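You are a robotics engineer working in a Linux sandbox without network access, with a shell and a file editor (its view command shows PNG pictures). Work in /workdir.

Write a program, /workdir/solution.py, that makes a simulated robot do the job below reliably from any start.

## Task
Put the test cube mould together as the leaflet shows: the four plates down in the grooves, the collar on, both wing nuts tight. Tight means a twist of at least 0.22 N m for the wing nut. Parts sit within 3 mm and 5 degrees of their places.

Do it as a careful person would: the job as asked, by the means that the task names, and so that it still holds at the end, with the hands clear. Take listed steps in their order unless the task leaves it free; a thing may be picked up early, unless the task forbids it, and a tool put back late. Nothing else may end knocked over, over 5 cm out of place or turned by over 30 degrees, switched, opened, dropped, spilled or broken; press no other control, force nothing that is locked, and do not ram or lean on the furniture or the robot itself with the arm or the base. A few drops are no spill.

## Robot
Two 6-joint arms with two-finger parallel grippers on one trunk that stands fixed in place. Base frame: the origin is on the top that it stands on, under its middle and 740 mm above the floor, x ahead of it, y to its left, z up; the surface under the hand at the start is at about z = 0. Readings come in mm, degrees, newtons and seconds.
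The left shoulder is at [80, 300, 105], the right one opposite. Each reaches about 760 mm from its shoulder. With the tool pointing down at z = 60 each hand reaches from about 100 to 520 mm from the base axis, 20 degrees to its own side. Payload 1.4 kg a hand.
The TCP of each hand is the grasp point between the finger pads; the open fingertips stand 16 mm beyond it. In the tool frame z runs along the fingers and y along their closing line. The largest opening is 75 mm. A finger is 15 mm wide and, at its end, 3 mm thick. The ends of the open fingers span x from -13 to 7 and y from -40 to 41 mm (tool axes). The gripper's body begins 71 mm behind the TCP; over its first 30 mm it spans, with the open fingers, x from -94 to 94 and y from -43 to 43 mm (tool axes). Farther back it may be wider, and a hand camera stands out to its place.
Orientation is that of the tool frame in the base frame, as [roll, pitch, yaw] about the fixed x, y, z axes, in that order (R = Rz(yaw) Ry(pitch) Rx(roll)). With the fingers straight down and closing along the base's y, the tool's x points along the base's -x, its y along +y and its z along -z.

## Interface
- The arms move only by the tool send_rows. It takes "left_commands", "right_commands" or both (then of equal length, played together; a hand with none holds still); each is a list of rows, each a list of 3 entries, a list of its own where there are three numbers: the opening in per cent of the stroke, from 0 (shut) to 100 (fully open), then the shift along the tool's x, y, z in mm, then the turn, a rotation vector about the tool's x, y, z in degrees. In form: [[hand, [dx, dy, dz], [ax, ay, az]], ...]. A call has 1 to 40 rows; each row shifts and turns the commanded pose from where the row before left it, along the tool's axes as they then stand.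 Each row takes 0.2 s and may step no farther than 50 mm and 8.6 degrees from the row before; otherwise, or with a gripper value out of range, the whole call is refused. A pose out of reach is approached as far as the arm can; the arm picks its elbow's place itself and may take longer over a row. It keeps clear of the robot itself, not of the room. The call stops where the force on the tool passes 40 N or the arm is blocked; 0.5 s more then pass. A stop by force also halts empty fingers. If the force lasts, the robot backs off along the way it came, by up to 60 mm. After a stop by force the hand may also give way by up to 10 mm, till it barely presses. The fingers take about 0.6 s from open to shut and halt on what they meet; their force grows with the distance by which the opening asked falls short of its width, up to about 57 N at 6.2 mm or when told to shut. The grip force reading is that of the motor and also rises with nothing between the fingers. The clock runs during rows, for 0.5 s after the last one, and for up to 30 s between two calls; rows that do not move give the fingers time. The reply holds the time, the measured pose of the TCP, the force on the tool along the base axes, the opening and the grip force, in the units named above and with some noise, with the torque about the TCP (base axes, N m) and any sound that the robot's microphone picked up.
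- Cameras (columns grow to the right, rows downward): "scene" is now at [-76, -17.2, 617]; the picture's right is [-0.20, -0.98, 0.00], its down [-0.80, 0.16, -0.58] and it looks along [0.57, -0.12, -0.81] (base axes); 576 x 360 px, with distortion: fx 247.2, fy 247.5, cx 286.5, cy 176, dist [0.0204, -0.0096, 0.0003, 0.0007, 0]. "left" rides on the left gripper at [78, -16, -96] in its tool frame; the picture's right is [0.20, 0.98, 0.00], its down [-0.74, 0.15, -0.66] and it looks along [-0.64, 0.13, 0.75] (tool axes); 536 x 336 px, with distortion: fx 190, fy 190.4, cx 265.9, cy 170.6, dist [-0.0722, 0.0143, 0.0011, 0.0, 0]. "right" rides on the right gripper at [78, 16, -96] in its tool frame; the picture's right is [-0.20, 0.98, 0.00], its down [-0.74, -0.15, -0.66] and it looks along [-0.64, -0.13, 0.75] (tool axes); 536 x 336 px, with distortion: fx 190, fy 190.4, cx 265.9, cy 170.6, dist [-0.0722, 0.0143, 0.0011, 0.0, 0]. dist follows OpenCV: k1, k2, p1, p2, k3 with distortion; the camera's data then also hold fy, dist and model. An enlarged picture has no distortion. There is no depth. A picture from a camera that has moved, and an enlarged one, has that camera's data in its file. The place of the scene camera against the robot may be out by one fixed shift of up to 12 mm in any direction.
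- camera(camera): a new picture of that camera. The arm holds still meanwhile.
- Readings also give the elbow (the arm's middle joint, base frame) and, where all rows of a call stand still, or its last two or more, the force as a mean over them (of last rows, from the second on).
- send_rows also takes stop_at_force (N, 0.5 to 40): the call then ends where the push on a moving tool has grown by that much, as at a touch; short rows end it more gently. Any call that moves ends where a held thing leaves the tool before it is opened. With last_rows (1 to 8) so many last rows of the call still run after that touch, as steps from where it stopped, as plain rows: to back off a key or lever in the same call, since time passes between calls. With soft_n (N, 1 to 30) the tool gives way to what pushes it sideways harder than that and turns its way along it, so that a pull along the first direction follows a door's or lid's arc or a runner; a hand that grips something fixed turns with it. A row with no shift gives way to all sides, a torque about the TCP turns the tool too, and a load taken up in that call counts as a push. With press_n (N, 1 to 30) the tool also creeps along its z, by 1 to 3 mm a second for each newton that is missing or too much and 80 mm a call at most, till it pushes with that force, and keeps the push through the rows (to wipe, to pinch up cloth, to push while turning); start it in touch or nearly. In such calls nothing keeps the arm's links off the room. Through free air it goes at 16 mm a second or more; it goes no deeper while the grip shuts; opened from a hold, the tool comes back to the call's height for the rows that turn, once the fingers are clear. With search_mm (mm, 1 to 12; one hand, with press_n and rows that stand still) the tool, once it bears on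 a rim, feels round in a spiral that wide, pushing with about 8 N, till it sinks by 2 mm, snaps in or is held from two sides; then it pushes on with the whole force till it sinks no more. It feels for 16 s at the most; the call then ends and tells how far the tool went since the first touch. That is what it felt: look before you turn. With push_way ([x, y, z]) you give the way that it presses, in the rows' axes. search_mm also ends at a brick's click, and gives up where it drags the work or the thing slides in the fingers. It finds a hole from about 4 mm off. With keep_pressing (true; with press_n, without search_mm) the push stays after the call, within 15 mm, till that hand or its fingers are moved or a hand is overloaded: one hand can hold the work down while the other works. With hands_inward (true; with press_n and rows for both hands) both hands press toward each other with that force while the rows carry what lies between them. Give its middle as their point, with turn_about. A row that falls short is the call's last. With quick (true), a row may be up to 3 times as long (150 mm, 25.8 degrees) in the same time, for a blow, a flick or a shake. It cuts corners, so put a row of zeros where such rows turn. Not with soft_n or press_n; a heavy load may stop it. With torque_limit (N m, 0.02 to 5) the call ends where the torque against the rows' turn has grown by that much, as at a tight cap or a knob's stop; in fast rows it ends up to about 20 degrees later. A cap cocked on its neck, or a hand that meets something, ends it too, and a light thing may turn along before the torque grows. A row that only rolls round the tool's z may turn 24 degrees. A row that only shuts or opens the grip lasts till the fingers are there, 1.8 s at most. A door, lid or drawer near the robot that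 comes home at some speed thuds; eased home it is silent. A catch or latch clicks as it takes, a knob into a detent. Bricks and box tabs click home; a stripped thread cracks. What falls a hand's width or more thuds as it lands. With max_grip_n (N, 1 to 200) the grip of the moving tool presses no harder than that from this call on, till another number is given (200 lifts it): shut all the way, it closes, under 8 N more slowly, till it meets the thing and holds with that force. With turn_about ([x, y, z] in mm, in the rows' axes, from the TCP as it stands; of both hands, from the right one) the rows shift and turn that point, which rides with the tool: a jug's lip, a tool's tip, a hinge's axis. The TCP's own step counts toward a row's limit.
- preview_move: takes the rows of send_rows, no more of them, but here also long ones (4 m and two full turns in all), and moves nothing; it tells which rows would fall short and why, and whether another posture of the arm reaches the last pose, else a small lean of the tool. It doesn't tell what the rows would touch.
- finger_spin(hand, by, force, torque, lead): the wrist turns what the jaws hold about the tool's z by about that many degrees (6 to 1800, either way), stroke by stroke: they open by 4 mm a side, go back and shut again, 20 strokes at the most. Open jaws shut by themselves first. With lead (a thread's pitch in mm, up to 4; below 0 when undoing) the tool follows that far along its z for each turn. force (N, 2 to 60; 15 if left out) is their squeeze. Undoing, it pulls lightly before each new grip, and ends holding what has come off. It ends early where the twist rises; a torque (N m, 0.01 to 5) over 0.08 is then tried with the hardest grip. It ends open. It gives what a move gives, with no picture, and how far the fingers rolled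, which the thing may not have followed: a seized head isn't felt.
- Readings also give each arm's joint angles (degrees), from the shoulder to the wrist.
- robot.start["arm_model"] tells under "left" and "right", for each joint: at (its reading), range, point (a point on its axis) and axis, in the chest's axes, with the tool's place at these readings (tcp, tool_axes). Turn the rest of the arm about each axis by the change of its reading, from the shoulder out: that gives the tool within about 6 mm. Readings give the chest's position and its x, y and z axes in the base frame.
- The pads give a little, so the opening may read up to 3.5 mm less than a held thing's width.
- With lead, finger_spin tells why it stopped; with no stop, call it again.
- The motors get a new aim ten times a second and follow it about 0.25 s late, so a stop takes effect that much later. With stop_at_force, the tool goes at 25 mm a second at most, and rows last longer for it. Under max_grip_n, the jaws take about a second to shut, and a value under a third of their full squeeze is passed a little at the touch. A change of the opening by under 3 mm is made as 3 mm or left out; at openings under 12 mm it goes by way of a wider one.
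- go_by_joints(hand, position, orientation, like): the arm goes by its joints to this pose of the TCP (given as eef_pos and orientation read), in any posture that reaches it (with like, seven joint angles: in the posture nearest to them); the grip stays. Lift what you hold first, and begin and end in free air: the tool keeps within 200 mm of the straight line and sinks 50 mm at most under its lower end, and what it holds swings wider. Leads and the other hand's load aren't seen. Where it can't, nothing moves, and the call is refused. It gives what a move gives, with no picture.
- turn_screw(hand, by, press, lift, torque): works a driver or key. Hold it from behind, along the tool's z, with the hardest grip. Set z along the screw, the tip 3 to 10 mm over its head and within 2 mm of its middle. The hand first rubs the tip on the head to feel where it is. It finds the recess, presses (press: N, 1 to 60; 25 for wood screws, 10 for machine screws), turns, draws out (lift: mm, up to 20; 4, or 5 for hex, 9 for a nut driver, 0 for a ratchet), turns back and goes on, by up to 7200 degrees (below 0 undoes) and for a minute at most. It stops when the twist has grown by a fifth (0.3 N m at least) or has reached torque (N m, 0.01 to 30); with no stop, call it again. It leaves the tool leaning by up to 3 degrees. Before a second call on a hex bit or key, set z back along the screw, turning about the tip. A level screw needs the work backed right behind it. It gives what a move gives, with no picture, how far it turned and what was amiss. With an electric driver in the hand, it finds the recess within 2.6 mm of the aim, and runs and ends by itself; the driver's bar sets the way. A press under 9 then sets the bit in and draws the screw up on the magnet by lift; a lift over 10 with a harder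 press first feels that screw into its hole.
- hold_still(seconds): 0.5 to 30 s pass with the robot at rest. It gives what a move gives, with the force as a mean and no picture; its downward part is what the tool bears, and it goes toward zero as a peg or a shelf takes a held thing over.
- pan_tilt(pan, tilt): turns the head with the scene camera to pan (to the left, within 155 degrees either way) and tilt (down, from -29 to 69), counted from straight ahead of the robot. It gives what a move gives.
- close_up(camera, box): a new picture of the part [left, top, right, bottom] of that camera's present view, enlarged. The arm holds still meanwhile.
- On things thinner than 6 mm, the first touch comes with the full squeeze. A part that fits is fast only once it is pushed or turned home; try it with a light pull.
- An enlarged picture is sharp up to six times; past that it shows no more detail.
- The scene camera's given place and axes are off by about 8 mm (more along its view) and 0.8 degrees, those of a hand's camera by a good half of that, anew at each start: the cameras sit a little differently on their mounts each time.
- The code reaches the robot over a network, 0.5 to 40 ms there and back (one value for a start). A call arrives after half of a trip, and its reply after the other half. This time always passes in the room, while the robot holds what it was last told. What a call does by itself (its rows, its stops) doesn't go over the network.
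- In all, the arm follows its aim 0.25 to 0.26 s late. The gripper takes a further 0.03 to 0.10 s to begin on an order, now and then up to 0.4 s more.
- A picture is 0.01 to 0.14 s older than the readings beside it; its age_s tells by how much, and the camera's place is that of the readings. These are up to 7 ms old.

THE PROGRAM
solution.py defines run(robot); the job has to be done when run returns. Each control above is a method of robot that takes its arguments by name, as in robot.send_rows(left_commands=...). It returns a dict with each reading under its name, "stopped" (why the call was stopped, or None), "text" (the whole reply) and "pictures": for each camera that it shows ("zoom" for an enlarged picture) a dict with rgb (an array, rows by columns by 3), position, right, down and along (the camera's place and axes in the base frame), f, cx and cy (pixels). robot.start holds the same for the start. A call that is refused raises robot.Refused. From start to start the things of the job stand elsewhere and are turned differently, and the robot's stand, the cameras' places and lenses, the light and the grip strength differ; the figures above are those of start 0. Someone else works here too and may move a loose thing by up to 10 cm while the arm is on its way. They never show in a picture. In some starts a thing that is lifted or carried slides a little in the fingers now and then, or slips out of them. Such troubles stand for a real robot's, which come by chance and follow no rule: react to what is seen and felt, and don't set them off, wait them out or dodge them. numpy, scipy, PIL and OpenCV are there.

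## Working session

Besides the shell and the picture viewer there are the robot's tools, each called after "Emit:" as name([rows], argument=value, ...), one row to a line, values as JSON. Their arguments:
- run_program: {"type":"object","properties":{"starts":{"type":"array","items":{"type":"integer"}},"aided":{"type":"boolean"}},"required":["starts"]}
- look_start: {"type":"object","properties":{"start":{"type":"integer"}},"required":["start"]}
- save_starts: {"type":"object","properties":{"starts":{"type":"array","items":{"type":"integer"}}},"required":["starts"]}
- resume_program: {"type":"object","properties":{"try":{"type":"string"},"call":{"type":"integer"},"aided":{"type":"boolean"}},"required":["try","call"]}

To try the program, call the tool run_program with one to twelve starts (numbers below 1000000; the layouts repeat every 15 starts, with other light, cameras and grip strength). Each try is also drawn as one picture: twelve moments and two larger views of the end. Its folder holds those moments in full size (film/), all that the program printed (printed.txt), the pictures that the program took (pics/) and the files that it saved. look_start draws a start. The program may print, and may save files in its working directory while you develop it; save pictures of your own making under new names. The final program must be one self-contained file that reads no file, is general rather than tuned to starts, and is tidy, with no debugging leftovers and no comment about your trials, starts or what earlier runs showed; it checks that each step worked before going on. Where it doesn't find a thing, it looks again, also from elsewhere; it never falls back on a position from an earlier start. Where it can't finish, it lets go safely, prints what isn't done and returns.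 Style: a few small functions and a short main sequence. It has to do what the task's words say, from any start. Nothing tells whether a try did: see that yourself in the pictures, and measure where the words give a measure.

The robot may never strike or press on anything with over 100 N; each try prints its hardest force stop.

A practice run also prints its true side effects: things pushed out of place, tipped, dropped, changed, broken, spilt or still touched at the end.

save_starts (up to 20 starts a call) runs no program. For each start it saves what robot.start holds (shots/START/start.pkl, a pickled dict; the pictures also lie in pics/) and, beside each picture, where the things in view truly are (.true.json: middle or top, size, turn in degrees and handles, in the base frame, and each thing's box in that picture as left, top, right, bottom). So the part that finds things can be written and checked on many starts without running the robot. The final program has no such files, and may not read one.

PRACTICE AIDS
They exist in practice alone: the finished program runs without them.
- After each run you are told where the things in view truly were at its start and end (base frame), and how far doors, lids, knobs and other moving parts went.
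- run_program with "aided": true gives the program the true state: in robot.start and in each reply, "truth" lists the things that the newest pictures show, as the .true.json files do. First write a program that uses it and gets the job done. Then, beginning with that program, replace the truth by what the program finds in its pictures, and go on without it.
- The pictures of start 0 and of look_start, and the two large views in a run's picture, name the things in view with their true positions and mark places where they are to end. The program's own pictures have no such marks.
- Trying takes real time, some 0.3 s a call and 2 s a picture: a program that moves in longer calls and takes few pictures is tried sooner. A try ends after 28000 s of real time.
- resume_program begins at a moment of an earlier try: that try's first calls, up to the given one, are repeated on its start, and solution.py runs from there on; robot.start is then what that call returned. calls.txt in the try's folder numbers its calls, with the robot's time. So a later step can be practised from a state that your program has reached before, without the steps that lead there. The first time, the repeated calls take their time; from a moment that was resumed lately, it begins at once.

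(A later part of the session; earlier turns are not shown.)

```bash
cd /workdir && cat src/p4_things.py src/p5_arm.py
```

```text
# ---------------------------------------------------------------- the things on the bench

TOUCH = np.array([1.5, 0, 12])  # the point between the pads that takes hold
HALF_TURN = turn(z=180)
NUT_SPAN = 39


class Grasp:
    """A hold on a part: the fingers come down the z of a frame and close along its y, leaning about that line.

    T is the tool's pose in the part's frame; seats tells whether the part can be put in its place so.
    """

    def __init__(self, frame, lean, width, room, cost, seats):
        self.T = frame @ turn(y=180 + lean) @ pose(-TOUCH)
        self.width, self.opening, self.cost, self.seats = width, min(width + room, 75), cost + abs(lean) / 30, seats


def grasps(frame, leans, width, room, cost=0., seats=False, offset=lambda lean: shift()):
    """Grasps both ways round; offset moves the frame for each lean."""
    return [Grasp(frame @ way @ offset(lean), lean, width, room, cost, seats) for way in (np.eye(4), HALF_TURN) for lean in leans]


def shallow(lean):
    """Keeps the lowest corner of a leaning finger at the same depth."""
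    return shift(z=abs(lean) / 12)


def between_sides(lean):
    """Keeps the slanting back of a finger off the mould's side."""
    return shift(-(lean + 26) / 6, 0, max(lean, 0) / 5)


LEANS = (0, -13, 13, -26, 26, -39)
WING_TIPS, HUB = shift(z=17) @ turn(z=90), shift(z=9)


def side_grasps():
    """By its faces from the top, and for one that has fallen over, across its height."""
    across = [shift(x, 0, 25) @ turn(x=roll) @ shift(z=1.5) for x in (-22, 22) for roll in (-90, 90)]
    return grasps(shift(z=29), LEANS, 9, 22, 0, True) + [g for T in across for g in grasps(T, (0, -21, 21), 50, 14, 1, offset=shallow)]


def plate_grasps():
    """By its faces from the top, and for one that has fallen, by its faces or edges from all round."""
    found, middle = grasps(shift(z=37), LEANS, 6, 18, 0, True, between_sides), shift(z=25)
    for angle in (-90, 90, 180):
        found += grasps(middle @ turn(y=angle) @ shift(z=13), (0, -26, 26), 6, 16, 1)
    for width, T in ((55, middle @ turn(z=90)), (50, middle @ turn(x=90) @ turn(y=90))):
        for angle in (0, 180):
            found += grasps(T @ turn(y=angle) @ shift(z=15), (0, -26, 26), width, 11, 2)
            found += grasps(T @ turn(y=angle + 90) @ shift(z=2), (0, -21, 21, -42, 42), width, 11, 1, offset=shallow)
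    return found


class Kind:
    """What the parts of one sort have in common.

    count is how many have to be found, depth how far the fingers reach down them, wobble how far
    from level they may seem to rest, rests the poses in which they may be set down, and twin
    the turn about their middle after which they look much the same.
    """

    def __init__(self, name, count, colour, shape, pattern, holds=(), depth=0, wobble=.2, rests=(np.eye(4),), twin=HALF_TURN):
        self.name, self.count, self.colour, self.shape, self.pattern = name, count, colour, shape, pattern
        self.grasps, self.depth, self.wobble, self.rests = holds, depth, wobble, np.array(rests)
        self.length, self.twin = np.ptp(shape.corners[:, 0]), pose(shape.middle) @ twin @ pose(-shape.middle)


def slope(xs, zs):
    return grid(xs, [0], zs) @ np.array([(1, 0, 0), (0, 1, 0), (0, 150 / 265, 1)]) - (0, 96, 0)


def make_kinds():
    base, side, collar, nut = base_shape(), side_shape(), collar_shape(), nut_shape()
    along, across, page = np.linspace(-90, 90, 25), np.linspace(-24, 24, 7), (15, 90, 170, 250)
    return (
        Kind('base', 1, 'dark', base, Pattern.of('any', base, FLOOR, 6, 8)),
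        Kind('side', 2, 'metal', side, Pattern('metal', grid(along, [-1.5, 1.5], [50]), grid(along, [-12, 12], [50]), 3), side_grasps(), 25),
        Kind('rack', 1, 'metal', joined([(RACK_BODY, np.eye(4))] + [(PLATE_SHAPE, T) for T in RACK_SLOTS]), Pattern(
            'brass', grid([-66, -22, 22, 66], across, [36, 52]), np.r_[grid(along, [-50, 50], [44]), grid([-100, 100], across, [44])], 3)),
        Kind('plate', 0, 'brass', PLATE_SHAPE, None, plate_grasps(), 19, .6, twin=turn(y=90)),
        Kind('collar', 1, 'green', collar, Pattern.of('green', collar, 18, 4, 8),
             grasps(shift(z=8), LEANS, 68, 7, 0, True) + [g for y in (-29.5, 29.5) for g in grasps(shift(0, y, 8), LEANS, 9, 22, 2)], 17),
        Kind('nut', 2, 'metal', nut, Pattern.of('metal', nut, 8, 2.5, 5, shift(0, 12, 8) @ turn(x=90)),
             grasps(WING_TIPS, range(-130, 131, 13), NUT_SPAN, 13, 0, True) + grasps(HUB, LEANS, 16, 16, 1, True), 14, 2,
             [turn(x=tilt) for tilt in (0, 16, 28, 28, 90)], turn(y=180)),
        Kind('leaflet', 1, 'paper', LEAFLET_SHAPE, Pattern('paper', slope(np.linspace(-195, 195, 14), page), np.r_[
            slope(np.linspace(-195, 195, 10), (-30, 290)), slope((-235, 235), page)], 10)))


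BASE, SIDE, RACK, PLATE, COLLAR, NUT, LEAFLET = KINDS = make_kinds()


class Thing:
    def __init__(self, kind, T=np.eye(4)):
        self.kind, self.shape, self.T = kind, kind.shape, T
        self.sure, self.evidence = True, 0  # whether it is known which way round it stands, and how surely
        self.tries = np.zeros((2, len(kind.grasps)))  # for each arm and grasp
        self.place, self.stalls = None, 0  # for a nut on its stud: its pose against the mould, and how often running it stalled

    @property
    def middle(self):
        return apply(self.T, self.shape.middle)

    @property
    def level(self):
        """Its pose without a tilt that is small enough to be an error; for a nut that has rolled a little, with level wings."""
        T, x = levelled(self.T, self.middle), self.T[:3, 0]
        if self.kind is NUT and abs(x[2]) < .5:
            return aligned(self.T, x, x * (1, 1, 0), self.middle)
        return T if norm(rotvec(inv(T) @ self.T)) < 3.5 else self.T

    def adjust(self, step):
        self.T = nudge(self.T, step, self.middle)

    def resting(self, across, yaw):
        """The covariance of its pose where it rests on something."""
        wobble = self.kind.wobble
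        return spread_of((across, across, .3 + wobble / 4, wobble, wobble, yaw)) + spread_of((0, 0, 0, 0, 0, 6 * (self.kind is NUT)), self.T)


class Estimate:
    """A Kalman filter over the calibrations of the arms and the poses of the things."""
    UNMODELLED = spread_of((.25, .25, .4, .12, .12, .06))

    def __init__(self):
        self.spread, self.slots, self.postures = np.zeros((0, 0)), {}, {}

    def reset(self, member, spread, against=None):
        """Starts afresh on a member with this covariance, which may be one against another member."""
        if member not in self.slots:
            self.slots[member] = len(self.spread) + np.arange(len(spread))
            self.spread = np.pad(self.spread, (0, len(spread)))
        k = self.slots[member]
        self.spread[k] = self.spread[self.slots[against]] if against else 0
        self.spread[:, k] = self.spread[:, self.slots[against]] if against else 0
        self.spread[np.ix_(k, k)] += spread

    def loosen(self, arm):
        k = self.slots[arm][12:]
        self.spread[k, k] += (3 * arm.LOCAL)**2

    def fade(self, arm):
        """Forgets the arm's local offsets as far as it has moved since it last looked."""
        q, k = arm.posture(), self.slots[arm][12:]
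        kept = np.exp(-np.square((q - self.postures.get(arm, q)) / 45).sum())
        self.postures[arm] = q
        arm.calibration[12:] *= kept
        self.spread[k] *= kept
        self.spread[:, k] *= kept
        self.spread[k, k] += (1 - kept**2) * arm.LOCAL**2

    def expect(self, arm, thing):
        """How the pose in which the arm's camera sees the thing depends on the state, and its covariance."""
        H, eye = np.zeros((6, len(self.spread))), arm.eye()
        H[:, self.slots[thing]] = np.eye(6)
        for k, change in zip(self.slots[arm], .01 * np.eye(len(arm.calibration))):
            H[:, k] = difference(eye, arm.eye(change), thing.middle) / .01
        return H, H @ self.spread @ H.T + self.UNMODELLED

    def absorb(self, arm, thing, fit):
        H, S = self.expect(arm, thing)
        gain = self.spread @ H.T @ inv(S)
        self.spread -= gain @ (S - inv(inv(S) + fit.information)) @ gain.T
        for member, k in self.slots.items():
            member.adjust(gain[k] @ fit.drift)


# ---------------------------------------------------------------- one arm

def camera_pose(picture):
    return pose(picture['position'], Rotation.from_matrix(np.c_[picture['right'], picture['down'], picture['along']]).as_matrix())


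class Arm:
    """An arm with its gripper and camera. Postures and poses are the true ones, unless they are called read."""
    # The calibration: offsets of the six joints, sag of shoulder and elbow, tilt of the camera,
    # height of the stand, and further offsets of the joints that hold only near the present posture.
    LOCAL = np.array([.1, .1, .14, .17, .17, .17])
    UNCERTAINTY = np.r_[[2.5] * 6, .5, .5, .5, .5, .5, 2, LOCAL]
    FRICTION = np.array([.05, .2, .05, .3, .4, .5])  # how far each motor trails its aim
    PLAY = np.array([.16, .07, .03, .07, .12, .07])  # how far each link trails its motor

    def __init__(self, robot, hand):
        self.robot, self.hand, self.calibration, self.angles = robot, hand, np.zeros(18), np.zeros(6)
        self.take(robot.start)
        self.lens = robot.start['pictures'][hand]
        self.mount, self.mount_error = inv(self.read_pose) @ camera_pose(self.lens), np.zeros(3)
        self.aim, self.in_step, self.opening = self.read_pose, False, 75
        self.bias, self.friction, self.way = np.zeros(6), self.FRICTION.copy(), np.zeros(6)
        self.held = self.grasp = self.hold = None  # the thing in the fingers, how it was taken, and its pose in the tool frame
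        self.slipped = None  # the thing that has just left them

    def take(self, reply):
        position, orientation, self.joints, self.width, self.force = (
            reply[f'{self.hand}_{name}'] for name in ('eef_pos', 'orientation', 'joint angles', 'grip_width', 'ft_force'))
        self.read(pose(position, Rotation.from_euler('xyz', orientation, degrees=True).as_matrix()))
        self.stopped = reply.get('stopped')

    def read(self, T):
        """Takes in a read pose of the tool. The links follow the motors only once their play is taken up."""
        self.read_pose, self.motors = T, inverse(self.hand, T)
        self.angles = self.angles.clip(self.motors - self.PLAY, self.motors + self.PLAY)

    def adjust(self, step):
        self.calibration += step

    def offsets(self, q, change=0):
        c = self.calibration + change
        upper, fore = np.sin(np.radians([q[..., 1], q[..., 1] + q[..., 2] - 14]))
        return c[:6] + c[12:] + np.multiply.outer(c[6] * (upper + .7 * fore), np.eye(6)[1]) + np.multiply.outer(c[7] * fore, np.eye(6)[2])

    def posture(self, change=0):
        return self.angles + self.offsets(self.angles, change)

    def frames(self, q=None, change=0):
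        return links(self.hand, self.posture(change) if q is None else q, (self.calibration + change)[11])

    def tool(self, q=None, change=0):
        return self.frames(q, change)[-1]

    def eye(self, change=0, q=None):
        tilt = pose(TOUCH) @ turn(*(self.calibration + change)[8:11]) @ pose(-TOUCH)
        return self.tool(q, change) @ tilt @ pose(self.mount_error) @ self.mount

    def solve(self, T):
        return inverse(self.hand, shift(z=-self.calibration[11]) @ T)

    def slack(self, q):
        """How far the postures are from the nearest joint limit or the stretched elbow; negative beyond."""
        read = q - self.offsets(q)
        return np.nan_to_num(np.minimum(np.minimum(read - LOW, HIGH - read).min(-1), (read[..., 2] - 28) / 3), nan=-99)

    def shapes(self):
        frames = self.frames()
        return [(hand_shape(round(self.width)), frames[6]), (UPPER_ARM, frames[1]), (FOREARM, frames[2])]

    def send(self, aims, rest=2, **options):
        """Sends read poses as rows, then some rows of rest. Tells whether they all ran."""
        rows, last = [], self.aim
        for aim in list(aims) + list(aims[-1:] or [last]) * rest:
            move = difference(aim, last, last[:3, 3])
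            shares = np.linspace(0, 1, int(max(norm(move[:3]) / 48, norm(move[3:]) / 8.4)) + 2)[1:]
            for via in [nudge(last, share * move, last[:3, 3]) for share in shares]:
                step, last = inv(last) @ via, via
                rows.append((via, [self.opening / .75, step[:3, 3].tolist(), rotvec(step).tolist()]))
        for k in range(0, len(rows), 40):
            vias, commands = zip(*rows[k:k + 40])
            reply = self.robot.send_rows(**{self.hand + '_commands': list(commands)}, **options)
            self.take(reply)
            fell_short = 'out of reach' in reply['text']
            self.aim = self.read_pose if self.stopped or fell_short else vias[-1]
            self.in_step &= not fell_short
            if self.held and (self.width < self.grasp.width / 2 or 'left the tool' in str(self.stopped)):
                self.slipped, self.held = self.held, None
                raise Trouble(f'the {self.slipped.kind.name} slipped out of the fingers')
            if fell_short and len(aims):
                raise Trouble(f'the {self.hand} arm fell short of its aim')
            if self.stopped:
                return False
        return True

    def get_in_step(self):
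        """Makes the commanded pose, which the rows count from, a known one."""
        T = self.read_pose
        position, orientation = T[:3, 3].tolist(), Rotation.from_matrix(T[:3, :3]).as_euler('xyz', degrees=True).tolist()
        with suppress(self.robot.Refused):  # as it is close to the robot's body; it is tried again before the next swing
            self.take(self.robot.go_by_joints(hand=self.hand, position=position, orientation=orientation, like=self.joints))
            self.aim, self.bias, self.in_step = T, np.zeros(6), True

    def follow(self, postures, **options):
        """Goes through the postures, leading each joint by its friction and play."""
        last, aims = self.posture(), []
        for q in postures:
            moves = np.abs(q - last) > .03 + .25 * self.FRICTION
            way = np.where(moves, np.sign(q - last), self.way)
            self.angles = np.where(way == self.way, self.angles, last - self.offsets(last))
            self.way, last = way, np.where(moves, q, last)
            aim = q - self.offsets(q) + self.bias + way * (self.friction + self.PLAY)
            aims.append(forward(self.hand, np.clip(aim, LOW + .2, HIGH - .2)))
        return self.send(aims, **options)

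    def learn_lead(self, start, goal):
        """Takes what a move through free air fell short into the lead of the joints."""
        miss, aim = np.clip(goal - self.posture(), -2, 2), inverse(self.hand, self.aim)
        miss[np.where(miss > 0, HIGH - aim, aim - LOW) < .3] = 0
        self.bias += miss * np.where(np.abs(miss) > .5, .8, .5)
        self.in_step &= np.abs(self.bias).max() < 3
        if np.abs(goal - start).max() < 5:
            self.friction = np.clip(self.friction + .2 * miss.clip(-.4, .4) * self.way, 0, 1)

    def swing(self, corners):
        """Goes by straight joint moves from posture to posture."""
        if not self.in_step:
            self.get_in_step()
        start, postures = self.posture(), []
        for a, b in zip([start] + corners, corners):
            T = forward(self.hand, np.linspace(a, b, 11))
            count = max(norm(np.diff(T[:, :3, 3], axis=0), axis=1).sum() / 30, np.abs(b - a).sum() / 6)
            postures += list(np.linspace(a, b, int(count) + 2)[1:]) + [b]
        if not self.follow(postures):
            raise Trouble(f'the {self.hand} arm was stopped on its way')
        self.learn_lead(start, corners[-1])
        self.angles = (self.angles + self.motors) / 2  # the links run on a little

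    def line(self, T, step=6, **options):
        """Moves the tool straight to a pose, by so many mm or degrees a row. Tells whether it got there unstopped."""
        start = self.tool()
        touch = apply(start, TOUCH)
        move = difference(T, start, touch)
        shares = np.linspace(0, 1, int(max(norm(move[:3]), norm(move[3:])) / step) + 2)[1:]
        postures = self.solve(np.array([nudge(start, share * move, touch) for share in shares]))
        if self.slack(postures[-1]) < -1 or np.isnan(postures).any():
            raise Trouble(f'the {self.hand} arm cannot reach that far')
        return self.follow(postures, **options)

    def withdraw(self, T):
        """Moves the tool toward a pose, as nearly as the joints allow."""
        start = self.tool()
        postures = self.solve(np.array([pose(share * (T - start)[:3, 3]) @ start for share in np.linspace(0, 1, 7)]))
        self.follow(postures[~np.isnan(postures).any(1)])

    def miss(self, T):
        return difference(T, self.tool(), apply(T, TOUCH))

    def settle(self, T, within=.6, tries=5):
        """Brings the tool exactly to a pose in free air."""
        for _ in range(tries):
            start, miss = self.posture(), self.miss(T)
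            if norm(miss[:3]) < within and norm(miss[3:]) < within / 2:
                break
            if not self.line(T, stop_at_force=25) if norm(miss[:3]) > 8 else not self.line(T):
                raise Trouble(f'the {self.hand} hand met something')
            self.learn_lead(start, self.solve(T))

    def grip(self, opening):
        self.opening = opening
        self.send([], 3)

    def picture(self, points=None, margin=0):
        """A picture of the points with a margin in mm around them, or of all that the camera sees."""
        size = np.array(self.lens['rgb'].shape[1::-1])
        box = np.r_[0, 0, size]
        if points is not None:
            X = apply(inv(self.eye()), points)
            rays = X[:, :2] / np.maximum(X[:, 2:], 1)
            squared = np.minimum((rays**2).sum(1, keepdims=True), 3)
            k1, k2 = self.lens['dist'][:2]
            pixels = rays * (1 + k1 * squared + k2 * squared**2) * self.lens['f'] + (self.lens['cx'], self.lens['cy'])
            pixels, per_mm = pixels.clip(0, size), self.lens['f'] / max(X[:, 2].mean(), 50)
            half = (np.ptp(pixels, axis=0) / 2 + margin * per_mm) / size
            half = np.clip(max(*half, per_mm / 6), 1 / 12, .5) * size
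            centre = np.clip((pixels.min(0) + pixels.max(0)) / 2, half, size - half)
            box = np.r_[centre - half, centre + half]
        return self.robot.close_up(camera=self.hand, box=[int(round(b)) for b in box])['pictures']['zoom']

    def view(self, own, points=None, margin=0):
        picture = self.picture(points, margin)
        self.read(camera_pose(picture) @ inv(self.mount))
        return View(picture, self.eye(), own)

    def find_fingers(self):
        """Measures where the camera sits against the open fingers."""
        jaws = Shape([s for k, s in enumerate(finger_solids(self.width)) if k % 3 < 2], spacing=1)
        view = View(self.picture(apply(self.tool(), jaws.corners[jaws.corners[:, 2] > -20]), 8), self.mount)
        fit = best_fit(view, jaws, [], [np.eye(4)], spread_of((6, 6, 6, .2, .2, .2)))
        if fit.score > .2:
            self.mount_error = -fit.drift[:3]
        return fit.score > .2
```

```bash
cd /workdir && cat src/p6_space.py src/p7_bench.py
```

```text
# ---------------------------------------------------------------- keeping clear

def box(low, high, T=np.eye(4), radius=0):
    """An obstacle: the pose that leads into its frame, its half sizes, and the radius by which it is rounded."""
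    low, high = np.array(low, float), np.array(high, float)
    return np.float32(inv(T @ pose((low + high) / 2))), np.float32((high - low) / 2), radius


def boxes_of(shape, T):
    return [box(s.min((0, 1)), s.max((0, 1)), T) for s in shape.solids]


def post(height, radius, T=np.eye(4)):
    return box((0, 0, 0), (0, 0, height), T, radius)


def arm_boxes(arm):
    frames = arm.frames()
    hand = boxes_of(hand_shape(round(arm.width)), frames[6]) + [box(b[:3], b[:3], frames[6], b[3]) for b in hand_balls(arm.hand, 0)[:5]]
    return hand + [post(264, 62, frames[1]), box((0, 0, 10), (245, 0, 60), frames[2], 45), box((0, 0, -74), (45, 0, 0), frames[3], 40)]


def leaflet_boxes(T):
    """Its sloping front, its inside, and the wall behind it."""
    return [box((-210, 0, 0), (210, 30, 305), T @ shift(y=-96) @ turn(x=-29.5), 8), box((-210, 0, 0), (210, 96, 170), T, 8),
            box((-2000, 100, -100), (2000, 900, 1500), T)]


PEDESTALS = {hand: post(105, 56, shift(60, 300 * side)) for hand, side in MIRROR.items()}
FEET = [box((20, y - 105, 0), (100, y + 105, 6)) for y in (-300, 300)]
MAST = [post(25, 55), post(640, 32, turn(y=-10)), box((-130, -20, 590), (-60, 20, 640), radius=50)]
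OTHER = dict(zip(MIRROR, reversed(MIRROR)))


def balls(points, radius):
    return np.c_[points, np.full(len(points), radius)]


ARM_BALLS = {1: balls(grid([0], [0], [90, 150, 210, 264]), 50), 2: balls(grid([40, 95, 150, 200, 245], [0], [50]), 45),
             3: balls([(0, 0, -40), (45, 0, -74)], 38)}


@lru_cache(None)
def hand_balls(hand, opening):
    """Balls (x, y, z, radius) in the tool frame that stand for the gripper and its camera."""
    parts = [balls([(85, -16 * MIRROR[hand], -105)], 31), balls([(45, 0, -130), (0, 0, -135)], 24),
             balls(grid([-44], [0], [-130, -170]), 38), balls(grid([-66, -22], [-22, 22], [-98]), 28)]
    for z, back, out, radius in ((14.5, -5, 1.5, 1.6), (7, -12, 2.4, 2.2), (-2, -20, 3.3, 2.9), (-12, -29, 4.3, 3.6),
                                 (-23, -39, 7, 5.5), (-36, -54, 10, 7.5), (-58, -94, 14, 11)):
        parts.append(balls(grid(np.linspace(back + radius, 7 - radius, 3 + (z < 0)), np.array([-1, 1]) * (opening / 2 + out), [z]), radius))
    return np.concatenate(parts)


def held_balls(shape, hold):
    cells = np.unique(np.round(shape.points / 10), axis=0, return_index=True)[1]
    return balls(apply(hold, shape.points[cells]), 2)


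def distances(points, obstacles):
    """How far each point is from each obstacle, with the obstacles along the last axis."""
    into, half, radius = (np.float32(column) for column in zip(*obstacles))
    x, y, z = (np.abs(points @ into[:, k, :3].T + into[:, k, 3]) - half[:, k] for k in range(3))
    outside = np.sqrt(np.maximum(x, 0)**2 + np.maximum(y, 0)**2 + np.maximum(z, 0)**2)
    return outside + np.minimum(np.maximum(np.maximum(x, y), z), 0) - radius


def distance(points, *obstacles):
    return distances(points, obstacles).min(-1)


def clearances(arm, q, tool_balls, obstacles, body=(), enough=30):
    """For each posture: how far the fingers keep from the bench, the arm from that and the obstacles, and the arm from the robot's body."""
    frames, count = arm.frames(q), len(tool_balls)
    groups = [(frames[6], tool_balls)] + [(frames[j], b) for j, b in ARM_BALLS.items()]
    points, radii = np.float32(np.concatenate([apply(T, b[:, :3]) for T, b in groups], 1)), np.concatenate([b[:, 3] for _, b in groups])
    hand, centres = points[:, :count], points[:, :count].mean(1, keepdims=True)
    sizes = (norm(hand - centres, axis=2) + radii[:count]).max(1, keepdims=True)

    def from_all(boxes, hand_only=()):
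        gaps, boxes = (distance(points[:, count:], *boxes) - radii[count:]).min(1, initial=enough), boxes + list(hand_only)
        near = distances(centres[:, 0], boxes) < sizes + enough
        for k in np.flatnonzero(near.any(0)):
            gaps[near[:, k]] = np.minimum(gaps[near[:, k]], (distance(hand[near[:, k]], boxes[k]) - radii[:count]).min(1))
        return gaps

    upper_arm = (distance(apply(inv(frames[1]), hand), post(264, 48)) - radii[:count]).min(1)
    own = np.minimum(from_all(MAST + [PEDESTALS[OTHER[arm.hand]], *body], [PEDESTALS[arm.hand]]), upper_arm)
    heights = points[..., 2] - radii
    return heights[:, radii < 12].min(1), np.minimum(from_all(obstacles + FEET), heights[:, radii >= 12].min(1)), own


def raised(arm, T, height):
    """The posture with the tool higher up than T, leaning outward no more than it has to; None if there is none."""
    T = shift(z=height) @ T
    outward = np.arctan2(T[1, 3] - 300 * MIRROR[arm.hand], T[0, 3] - 60)
    leans = [np.r_[0, 0, 0, np.sin(outward) * a, -np.cos(outward) * a, 0] for a in range(0, 70, 3)]
    postures = arm.solve(np.array([nudge(T, lean, T[:3, 3]) for lean in leans]))
    good = np.flatnonzero(arm.slack(postures) > 1.5)
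    return postures[good[0]] if len(good) else None


def route(arm, goal, gaps, chance):
    """Postures that lead the arm to the goal by straight joint moves; gaps gives the clearance of postures.

    The way keeps as wide a margin as it can, but for its ends, from which it draws away, and for going straight up or down there.
    """
    ends = np.array([arm.posture(), goal])
    lifts = [(q, end) for end in (0, 1) for height in (0, 15, 35, 60, 100, 150, 220)
             for q in [raised(arm, arm.tool(ends[end]), height) if height else ends[end]] if q is not None]
    around, columns = (np.array(column) for column in zip(*lifts))
    tips, at_ends = arm.tool(ends)[:, :3, 3], gaps(ends)
    last = list(columns).index(1)

    def free(q, rate):
        away = norm(arm.tool(q)[:, None, :3, 3] - tips, axis=2)
        return gaps(q) >= np.minimum((at_ends - 2.5 + rate * away).min(1), margin)

    for count, rate, margin in ((0, .3, 28), (150, .3, 28), (150, .1, 28), (300, .1, 20), (500, .03, 14), (800, .03, 9)):
        a, b = around[chance.integers(len(around), size=(2, count))]
        extra = a + (b - a) * chance.random((count, 1)) + chance.normal(size=(count, 6)) * chance.uniform(3, 40, (count, 1))
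        extra = extra[arm.slack(extra) > 1]
        nodes = np.concatenate([around, extra[free(extra, rate)] if len(extra) else extra])
        lengths = norm((nodes[:, None] - nodes) * (7, 7, 6, 4, 3, 2), axis=2) + 40
        checked = set()
        for _ in range(400):
            total, before = dijkstra(lengths, indices=last, return_predecessors=True)
            if total[0] > 1e8:
                break
            path = [0]
            while path[-1] != last:
                path.append(before[path[-1]])
            for i, j in zip(path, path[1:]):
                upright = max(i, j) < len(around) and columns[i] == columns[j]
                if (i, j) not in checked and not free(np.linspace(nodes[i], nodes[j], int(lengths[i, j] / 8)), 0 if upright else rate).all():
                    lengths[i, j] = lengths[j, i] = 1e9
                    break
                checked.add((i, j))
            else:
                return list(nodes[path[1:]])
    raise Trouble(f'the {arm.hand} arm finds no free way')


# ---------------------------------------------------------------- the bench: looking and getting about

def lookout(swing, way=1):
    """A high posture in which the hand camera looks straight down."""
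    return np.array([swing, -15, 85, 80, 90 - 33 * way, 103 * way], float)


PARKED = lookout(-35)
LOOKOUTS = [lookout(-27), lookout(35), lookout(27, -1), lookout(-85), lookout(-30, -1), lookout(80, -1), lookout(-140), lookout(-90, -1)]


def notches(view, T, others):
    """How much more the top of a side looks notched toward its +y than toward its -y."""
    points = apply(T, [(x + dx, y, 49.8) for x in GROOVES for y in (3, -3) for dx in (-7, 0, 7)])
    pixels = view.project(points)
    shows = (view.frames(pixels) & unhidden(points, view.T[:3, 3], view.own + others)).reshape(4, 6).all(1)
    tones = view.sample(view.tone, pixels[None]).reshape(4, 2, 3, 3)
    contrast = norm(tones[:, :, 1] - tones[:, :, ::2].mean(2), axis=2)
    return (contrast[:, 0] - contrast[:, 1]).clip(-.4, .4)[shows].sum()


def same_way(T, before):
    """The pose of a thing whose ends look alike, turned round if that is more as it was before."""
    return T if T[:2, 0] @ before[:2, 0] > 0 else T @ HALF_TURN


class Bench:
    """The arms, the things whose places are known, and those that are still to be found."""

    def __init__(self, robot):
        self.arms = [Arm(robot, hand) for hand in MIRROR]
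        self.things, self.lost = [], [Thing(kind) for kind in KINDS for _ in range(kind.count)]
        self.mould, self.estimate, self.wood = self.lost[0], Estimate(), {}
        self.chance, self.ground = np.random.default_rng(0), None
        self.built = [('metal', POSTS, np.eye(4))]  # the colour, shape and seat of all that stands on the base
        for arm in self.arms:
            self.estimate.reset(arm, np.diag(arm.UNCERTAINTY**2))

    def all(self, kind):
        return [thing for thing in self.things if thing.kind is kind]

    def other(self, arm):
        return self.arms[arm is self.arms[0]]

    def add(self, thing, spread, against=None):
        self.drop(thing)
        self.things.append(thing)
        self.estimate.reset(thing, spread, against)

    def drop(self, thing):
        self.things, self.lost = ([t for t in group if t is not thing] for group in (self.things, self.lost))

    def lose(self, thing):
        self.drop(thing)
        self.lost.append(thing)
        thing.place = None

    def build_in(self, thing, seat):
        """Counts a part as belonging to the mould from now on."""
        self.drop(thing)
        self.built.append((thing.kind.colour, thing.shape, seat))
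        self.mould.shape = joined([(self.mould.shape, np.eye(4)), (thing.shape, seat)])

    def obstacles(self, *without):
        things = [thing for thing in self.things if thing not in without]
        return [b for t in things for b in (leaflet_boxes(t.T) if t.kind is LEAFLET else boxes_of(t.shape, t.T))]

    def gaps(self, arm):
        """A function that gives the clearance of the arm and of what it holds, for postures."""
        obstacles, body = self.obstacles(), arm_boxes(self.other(arm))
        tool_balls = hand_balls(arm.hand, round(arm.width))
        if arm.held:
            tool_balls = np.r_[tool_balls, held_balls(arm.held.shape, arm.hold)]

        def gaps(q):
            found = np.min(clearances(arm, q, tool_balls, obstacles, body), 0)
            if arm.held and arm.held.kind is NUT:  # it is not carried over the open mould
                return np.minimum(found, distance(apply(arm.tool(q), [TOUCH])[:, 0], box((-82, -25, 0), (82, 25, 2000), self.mould.T)))
            return found

        return gaps

    def travel(self, arm, goal):
        arm.swing(route(arm, goal, self.gaps(arm), self.chance))

    def park(self, arm):
        if np.abs(arm.posture() - PARKED).max() > 12:
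            self.travel(arm, PARKED)

    def view(self, arm, points=None, margin=0):
        self.estimate.fade(arm)
        return arm.view(arm.shapes() + self.other(arm).shapes() + [(TRUNK, np.eye(4))], points, margin)

    def coloured(self, *colours):
        """The (shape, pose) pairs of the known things and of the mould's parts that have one of these colours."""
        parts = [(t.kind.colour, t.shape, t.T) for t in self.things] + [(c, shape, self.mould.T @ seat) for c, shape, seat in self.built]
        return [(shape, T) for colour, shape, T in parts if colour in colours]

    def cover(self, arm, but):
        """What may hide a thing, other than the robot."""
        held = [(arm.held.shape, arm.tool() @ arm.hold)] if arm.held and arm.held is not but else []
        return held + [(thing.shape, thing.T) for thing in self.things if thing is not but]

    def match(self, arm, thing, view, hints=(), least=.3):
        """The fit of a thing in the view; None if it is not there."""
        guesses = [thing.T] + [thing.T @ thing.kind.twin] * (not thing.sure)
        fit = best_fit(view, thing.shape, self.cover(arm, thing), guesses, self.estimate.expect(arm, thing)[1], hints)
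        return fit if fit.score > least and fit.surprise < 45 else None

    def learn(self, arm, thing, view, fit):
        thing.T, thing.sure = fit.guess, True
        self.estimate.absorb(arm, thing, fit)
        if thing.kind is SIDE:
            thing.evidence += notches(view, fit.T, self.cover(arm, thing))
            if thing.evidence < 0:
                thing.T, thing.evidence = thing.T @ HALF_TURN, -thing.evidence

    def look(self, arm, thing, hint=None, least=.3):
        """Measures a thing in a close-up. Tells whether it is there."""
        margin = 8 + 3 * np.sqrt(np.diag(self.estimate.expect(arm, thing)[1])[:3].max())
        view = self.view(arm, apply(thing.T if hint is None else hint, thing.shape.points), min(margin, 25))
        fit = self.match(arm, thing, view, [] if hint is None else [hint], least)
        if fit:
            self.learn(arm, thing, view, fit)
        return bool(fit)

    def check(self, arm, thing):
        """Measures a thing anew, and gives up the move if it is not as it was."""
        before = thing.T
        if not self.look(arm, thing):
            self.estimate.reset(thing, thing.resting(6, 4 + 6 * thing.kind.wobble), thing)
            self.estimate.loosen(arm)
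            if not self.look(arm, thing, least=.5):
                self.lose(thing)
                raise Trouble(f'the {thing.kind.name} is not where it was')
        if norm(rotvec(inv(before) @ thing.T)) > 60:
            raise Trouble(f'the {thing.kind.name} stands another way round')

    @staticmethod
    def in_sight(view, shape, T, others=()):
        """The share of a shape's edges that lie in the picture and that neither the robot nor the others hide."""
        facing = shape.visible(apply(inv(T), view.T[:3, 3]))
        return len(seen_edges(view, shape, T, list(others))) / max(len(facing), 1)

    def colours(self, arm, view):
        tone = wood_tone(view)
        self.wood[arm] = self.wood.get(arm, (5, .5, .1)) if tone is None else tone
        return colours(view, self.wood[arm])

    def candidates(self, arm, view, kind, centre, reach):
        """The poses in which the colours of the view suggest a thing of this kind, the likeliest first."""
        found = kind.pattern.spot(view, self.colours(arm, view)[kind.pattern.colour], centre, reach)
        return [T for _, T in sorted(found, key=lambda f: -f[0]) if self.in_sight(view, kind.shape, T) > .35]

    def is_taken(self, arm, kind, T):
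        """Whether a thing at this pose would be one that is known already, or out of all reach."""
        at = apply(T, kind.shape.middle)
        for thing in self.things:
            leeway = 2 * np.sqrt(np.diag(self.estimate.expect(arm, thing)[1])[:2].max())
            if thing.kind is kind and norm(at - thing.middle) < 25 + leeway:
                return True
            if distance(at, *boxes_of(thing.shape, thing.T)) < 3:
                return True
        return norm((at[0] - 60, abs(at[1]) - 300)) > (900 if kind is LEAFLET else 700)

    def examine(self, arm, thing, T):
        """Takes a close look whether a lost thing is at about this pose, and if so counts it among the known ones."""
        before, thing.sure, thing.evidence = thing.T, thing is self.mould, 0
        thing.T = same_way(T, before) if thing.sure else T
        self.estimate.reset(thing, thing.resting(12, 4 + 3 * thing.kind.wobble))
        view = self.view(arm, apply(T, thing.shape.corners), 25)
        fit = self.match(arm, thing, view, least=.72 if thing.kind is LEAFLET else .5)
        if not fit or self.is_taken(arm, thing.kind, fit.T) or self.in_sight(view, thing.shape, fit.T, self.cover(arm, thing)) < .35:
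            thing.T = before
            return
        self.add(thing, thing.resting(60, 30))
        self.learn(arm, thing, view, fit)

    def scan(self, arm):
        """Looks from where the arm stands at the big things that are known, then for those that are lost."""
        view = self.view(arm)
        for thing in self.all(BASE) + self.all(COLLAR):
            if self.in_sight(view, thing.shape, thing.T) > .5:
                for T in self.candidates(arm, view, thing.kind, thing.middle, 100)[:1]:
                    self.look(arm, thing, same_way(T, thing.T), .5)
        for kind in (BASE, COLLAR, RACK, SIDE, NUT, LEAFLET):
            if any(thing.kind is kind for thing in self.lost):
                spots = [T for T in self.candidates(arm, view, kind, view.T[:3, 3], 620) if not self.is_taken(arm, kind, T)]
                for T in spots[:4]:
                    wanted = [thing for thing in self.lost if thing.kind is kind]
                    if wanted and not self.is_taken(arm, kind, T):
                        self.examine(arm, wanted[0], T)

    def survey(self):
        """Gets the arms ready and scans from one lookout after the other till all the things are found."""
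        for arm in self.arms:
            arm.swing([np.r_[arm.posture()[0], PARKED[1:4], arm.posture()[4:]], LOOKOUTS[0]])
            if not any(arm.find_fingers() for _ in range(3)):
                raise Trouble(f'the {arm.hand} camera does not make out its fingers')
            arm.grip(0)
        for count, (arm, q) in enumerate((arm, q + turned * np.eye(6)[0]) for turned in (0, 20) for q in LOOKOUTS for arm in self.arms):
            if (self.lost or count < 4) and self.visit(arm, q):
                self.scan(arm)
        self.lost = [thing for thing in self.lost if thing.kind is not LEAFLET]
        if self.lost:
            raise Trouble('not found: ' + ', '.join(thing.kind.name for thing in self.lost))
        rack, = self.all(RACK)
        rack.shape = RACK_BODY
        for plate in (Thing(PLATE, rack.T @ slot) for slot in RACK_SLOTS):
            self.add(plate, plate.resting(3, 2))
        self.ground = Delaunay([(60, -300), (60, 300)] + [thing.middle[:2] for thing in self.things])

    def is_open(self, arm, postures):
        return np.min(clearances(arm, postures, hand_balls(arm.hand, 0), self.obstacles(), enough=60), 0) > 40

    def visit(self, arm, q):
        """Takes the arm to a lookout, unless that is too near to something."""
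        if not self.is_open(arm, q[None])[0]:
            return False
        self.park(self.other(arm))
        self.travel(arm, q)
        return True


# ---------------------------------------------------------------- finding a part that has fallen or been moved

def face(bench, points, away, before):
    """Takes an arm to where its camera has a good view of the points, from another side than before. Gives the arm, or None."""
    centre, options = points.mean(0), []
    for arm in bench.arms:
        postures = bench.chance.uniform(LOW + 7, HIGH - 7, (40000, 6))
        postures[:, 0] = np.degrees(np.arctan2(300 - centre[1] * MIRROR[arm.hand], centre[0] - 60)) + postures[:, 0] / 3
        eyes = arm.eye(q=postures)
        X, ways = apply(inv(eyes), [centre])[:, 0], unit(eyes[:, :3, 3] - centre)
        good = (np.abs(X - X[:, 2:] * (0, -.4, 0) - (0, 0, away)) < away * np.array((.6, .2, .3))).all(1) & (ways[:, 2] > .7)
        good = np.flatnonzero(good & (arm.slack(postures) > 3))[:200]
        for k in good[bench.is_open(arm, postures[good])] if len(good) else ():
            shows = unhidden(points, eyes[k, :3, 3], bench.cover(arm, None) + [(hand_shape(round(arm.width)), arm.tool(postures[k]))]).mean()
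            fresh = min([.5] + [norm(ways[k] - way) for way in before])
            effort = norm(postures[k] - arm.posture()) / 600 + bool(arm.held)
            options.append((2 * shows + 3 * fresh + ways[k, 2] * (1 if before else 3) - effort, arm, postures[k], ways[k]))
    if options:
        _, arm, q, way = max(options, key=lambda option: option[0])
        before.append(way)
        bench.visit(arm, q)
        return arm


def landmark(bench, point):
    """The mould or the rack, whichever is nearer."""
    return min(bench.all(BASE) + bench.all(RACK), key=lambda thing: norm(thing.middle - point))


def anchored_view(bench, arm, anchor, points=None):
    """A view whose pose has just been put right by a look at a known thing, if that is in sight."""
    if bench.in_sight(bench.view(arm), anchor.shape, anchor.T) > .6:
        bench.estimate.loosen(arm)
        bench.look(arm, anchor, least=.45)
    return bench.view(arm, points)


def likeness(bench, arm, view, kind):
    """How much each pixel looks like a lost part of this kind, from -1 to 1, and where a known thing would look so too."""
    like = 2 * bench.colours(arm, view)[kind.colour] - 1
    taken, dark = view.blind | view.cover(bench.coloured(kind.colour, 'paper'), 3), view.cover([(BASE.shape, bench.mould.T)], 2)
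    if kind.colour == 'metal' and (dark & ~taken).any():
        brighter = view.tone[..., 0] - np.percentile(view.tone[dark & ~taken, 0], 35)
        like = np.where(dark, np.minimum(like, (4 * brighter - 1.2).clip(-.3, 1)), like)
    return np.float32(like), taken


def traces(bench, arm, kind, anchor):
    """For each patch in the arm's view that could be a lost part: the points at different heights that it may show."""
    view = anchored_view(bench, arm, anchor)
    like, taken = likeness(bench, arm, view, kind)
    mask = cv2.morphologyEx(np.uint8((like > 0) & ~taken), cv2.MORPH_CLOSE, np.ones((3, 3)))
    count, _, stats, centres = cv2.connectedComponentsWithStats(mask)
    rays = [view.beneath(centre, np.array((12, 5, 12, 25, 45, 65, 88))) for centre in centres[1:]]
    return [ray for ray, area in zip(rays, stats[1:, 4]) if 1.5 < area * (norm(ray[0] - view.T[:3, 3]) / view.f)**2 / kind.length < 150]


def inspect(bench, thing, centres):
    """Looks from three sides whether a lost part lies at one of the centres, and if so counts it among the known things."""
    radius, testimonies, before, anchor = .55 * thing.kind.length + 10, [], [], landmark(bench, centres[0])
    for _ in range(3):
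        arm = face(bench, centres[0] + level(arc(0, 0, radius / 2), 0), 190 + radius, before)
        if not arm:
            return
        view = anchored_view(bench, arm, anchor, (centres[:, None] + level(arc(0, 0, radius + 10), 0)).reshape(-1, 3))
        testimonies.append((Testimony(view, *likeness(bench, arm, view, thing.kind), bench.cover(arm, thing)), inv(anchor.T) @ view.T))
    for testimony, against in testimonies:
        testimony.view.T = anchor.T @ against
    merit, fit = Inquest([testimony for testimony, _ in testimonies], thing.shape, bench.cover(arm, thing), centres).verdict(thing.kind.twin)
    if merit > .3:
        thing.T, thing.sure, thing.evidence = fit.T, thing.kind is not PLATE, 0
        bench.add(thing, spread_of((1.5, 1.5, 1, 1, 1, 2)) * (1 + thing.kind.wobble) / fit.score, anchor)


def hunt(bench, thing):
    """Looks for a lost thing, first around where it was and then from the nearest lookouts."""
    place, before, tried = thing.middle * (1, 1, 0), [], []
    lookouts = sorted(((arm, q + bench.chance.uniform(-6, 6) * np.eye(6)[0]) for arm in bench.arms for q in LOOKOUTS),
                      key=lambda stop: norm(apply(stop[0].eye(q=stop[1]), (0, -60, 450))[:2] - place[:2]))
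    for k in range(9):
        arm = face(bench, place + level(arc(0, 0, 60), 20), 300, before) if k < 3 else bench.visit(*lookouts[k - 3]) and lookouts[k - 3][0]
        if arm and thing is bench.mould:
            bench.scan(arm)
        elif arm:
            found = [centres for centres in traces(bench, arm, thing.kind, landmark(bench, place)) if norm(centres[0] - place) < 170 + 40 * k]
            found = [centres for centres in found if sum(norm(centres[0] - at) < 25 for at in tried) <= k // 3]
            for centres in sorted(found, key=lambda centres: norm(centres[0] - place))[:2]:
                if thing in bench.lost:
                    tried.append(centres[0])
                    inspect(bench, thing, centres)
        if thing not in bench.lost:
            return
    raise Trouble(f'the {thing.kind.name} is not found')
```

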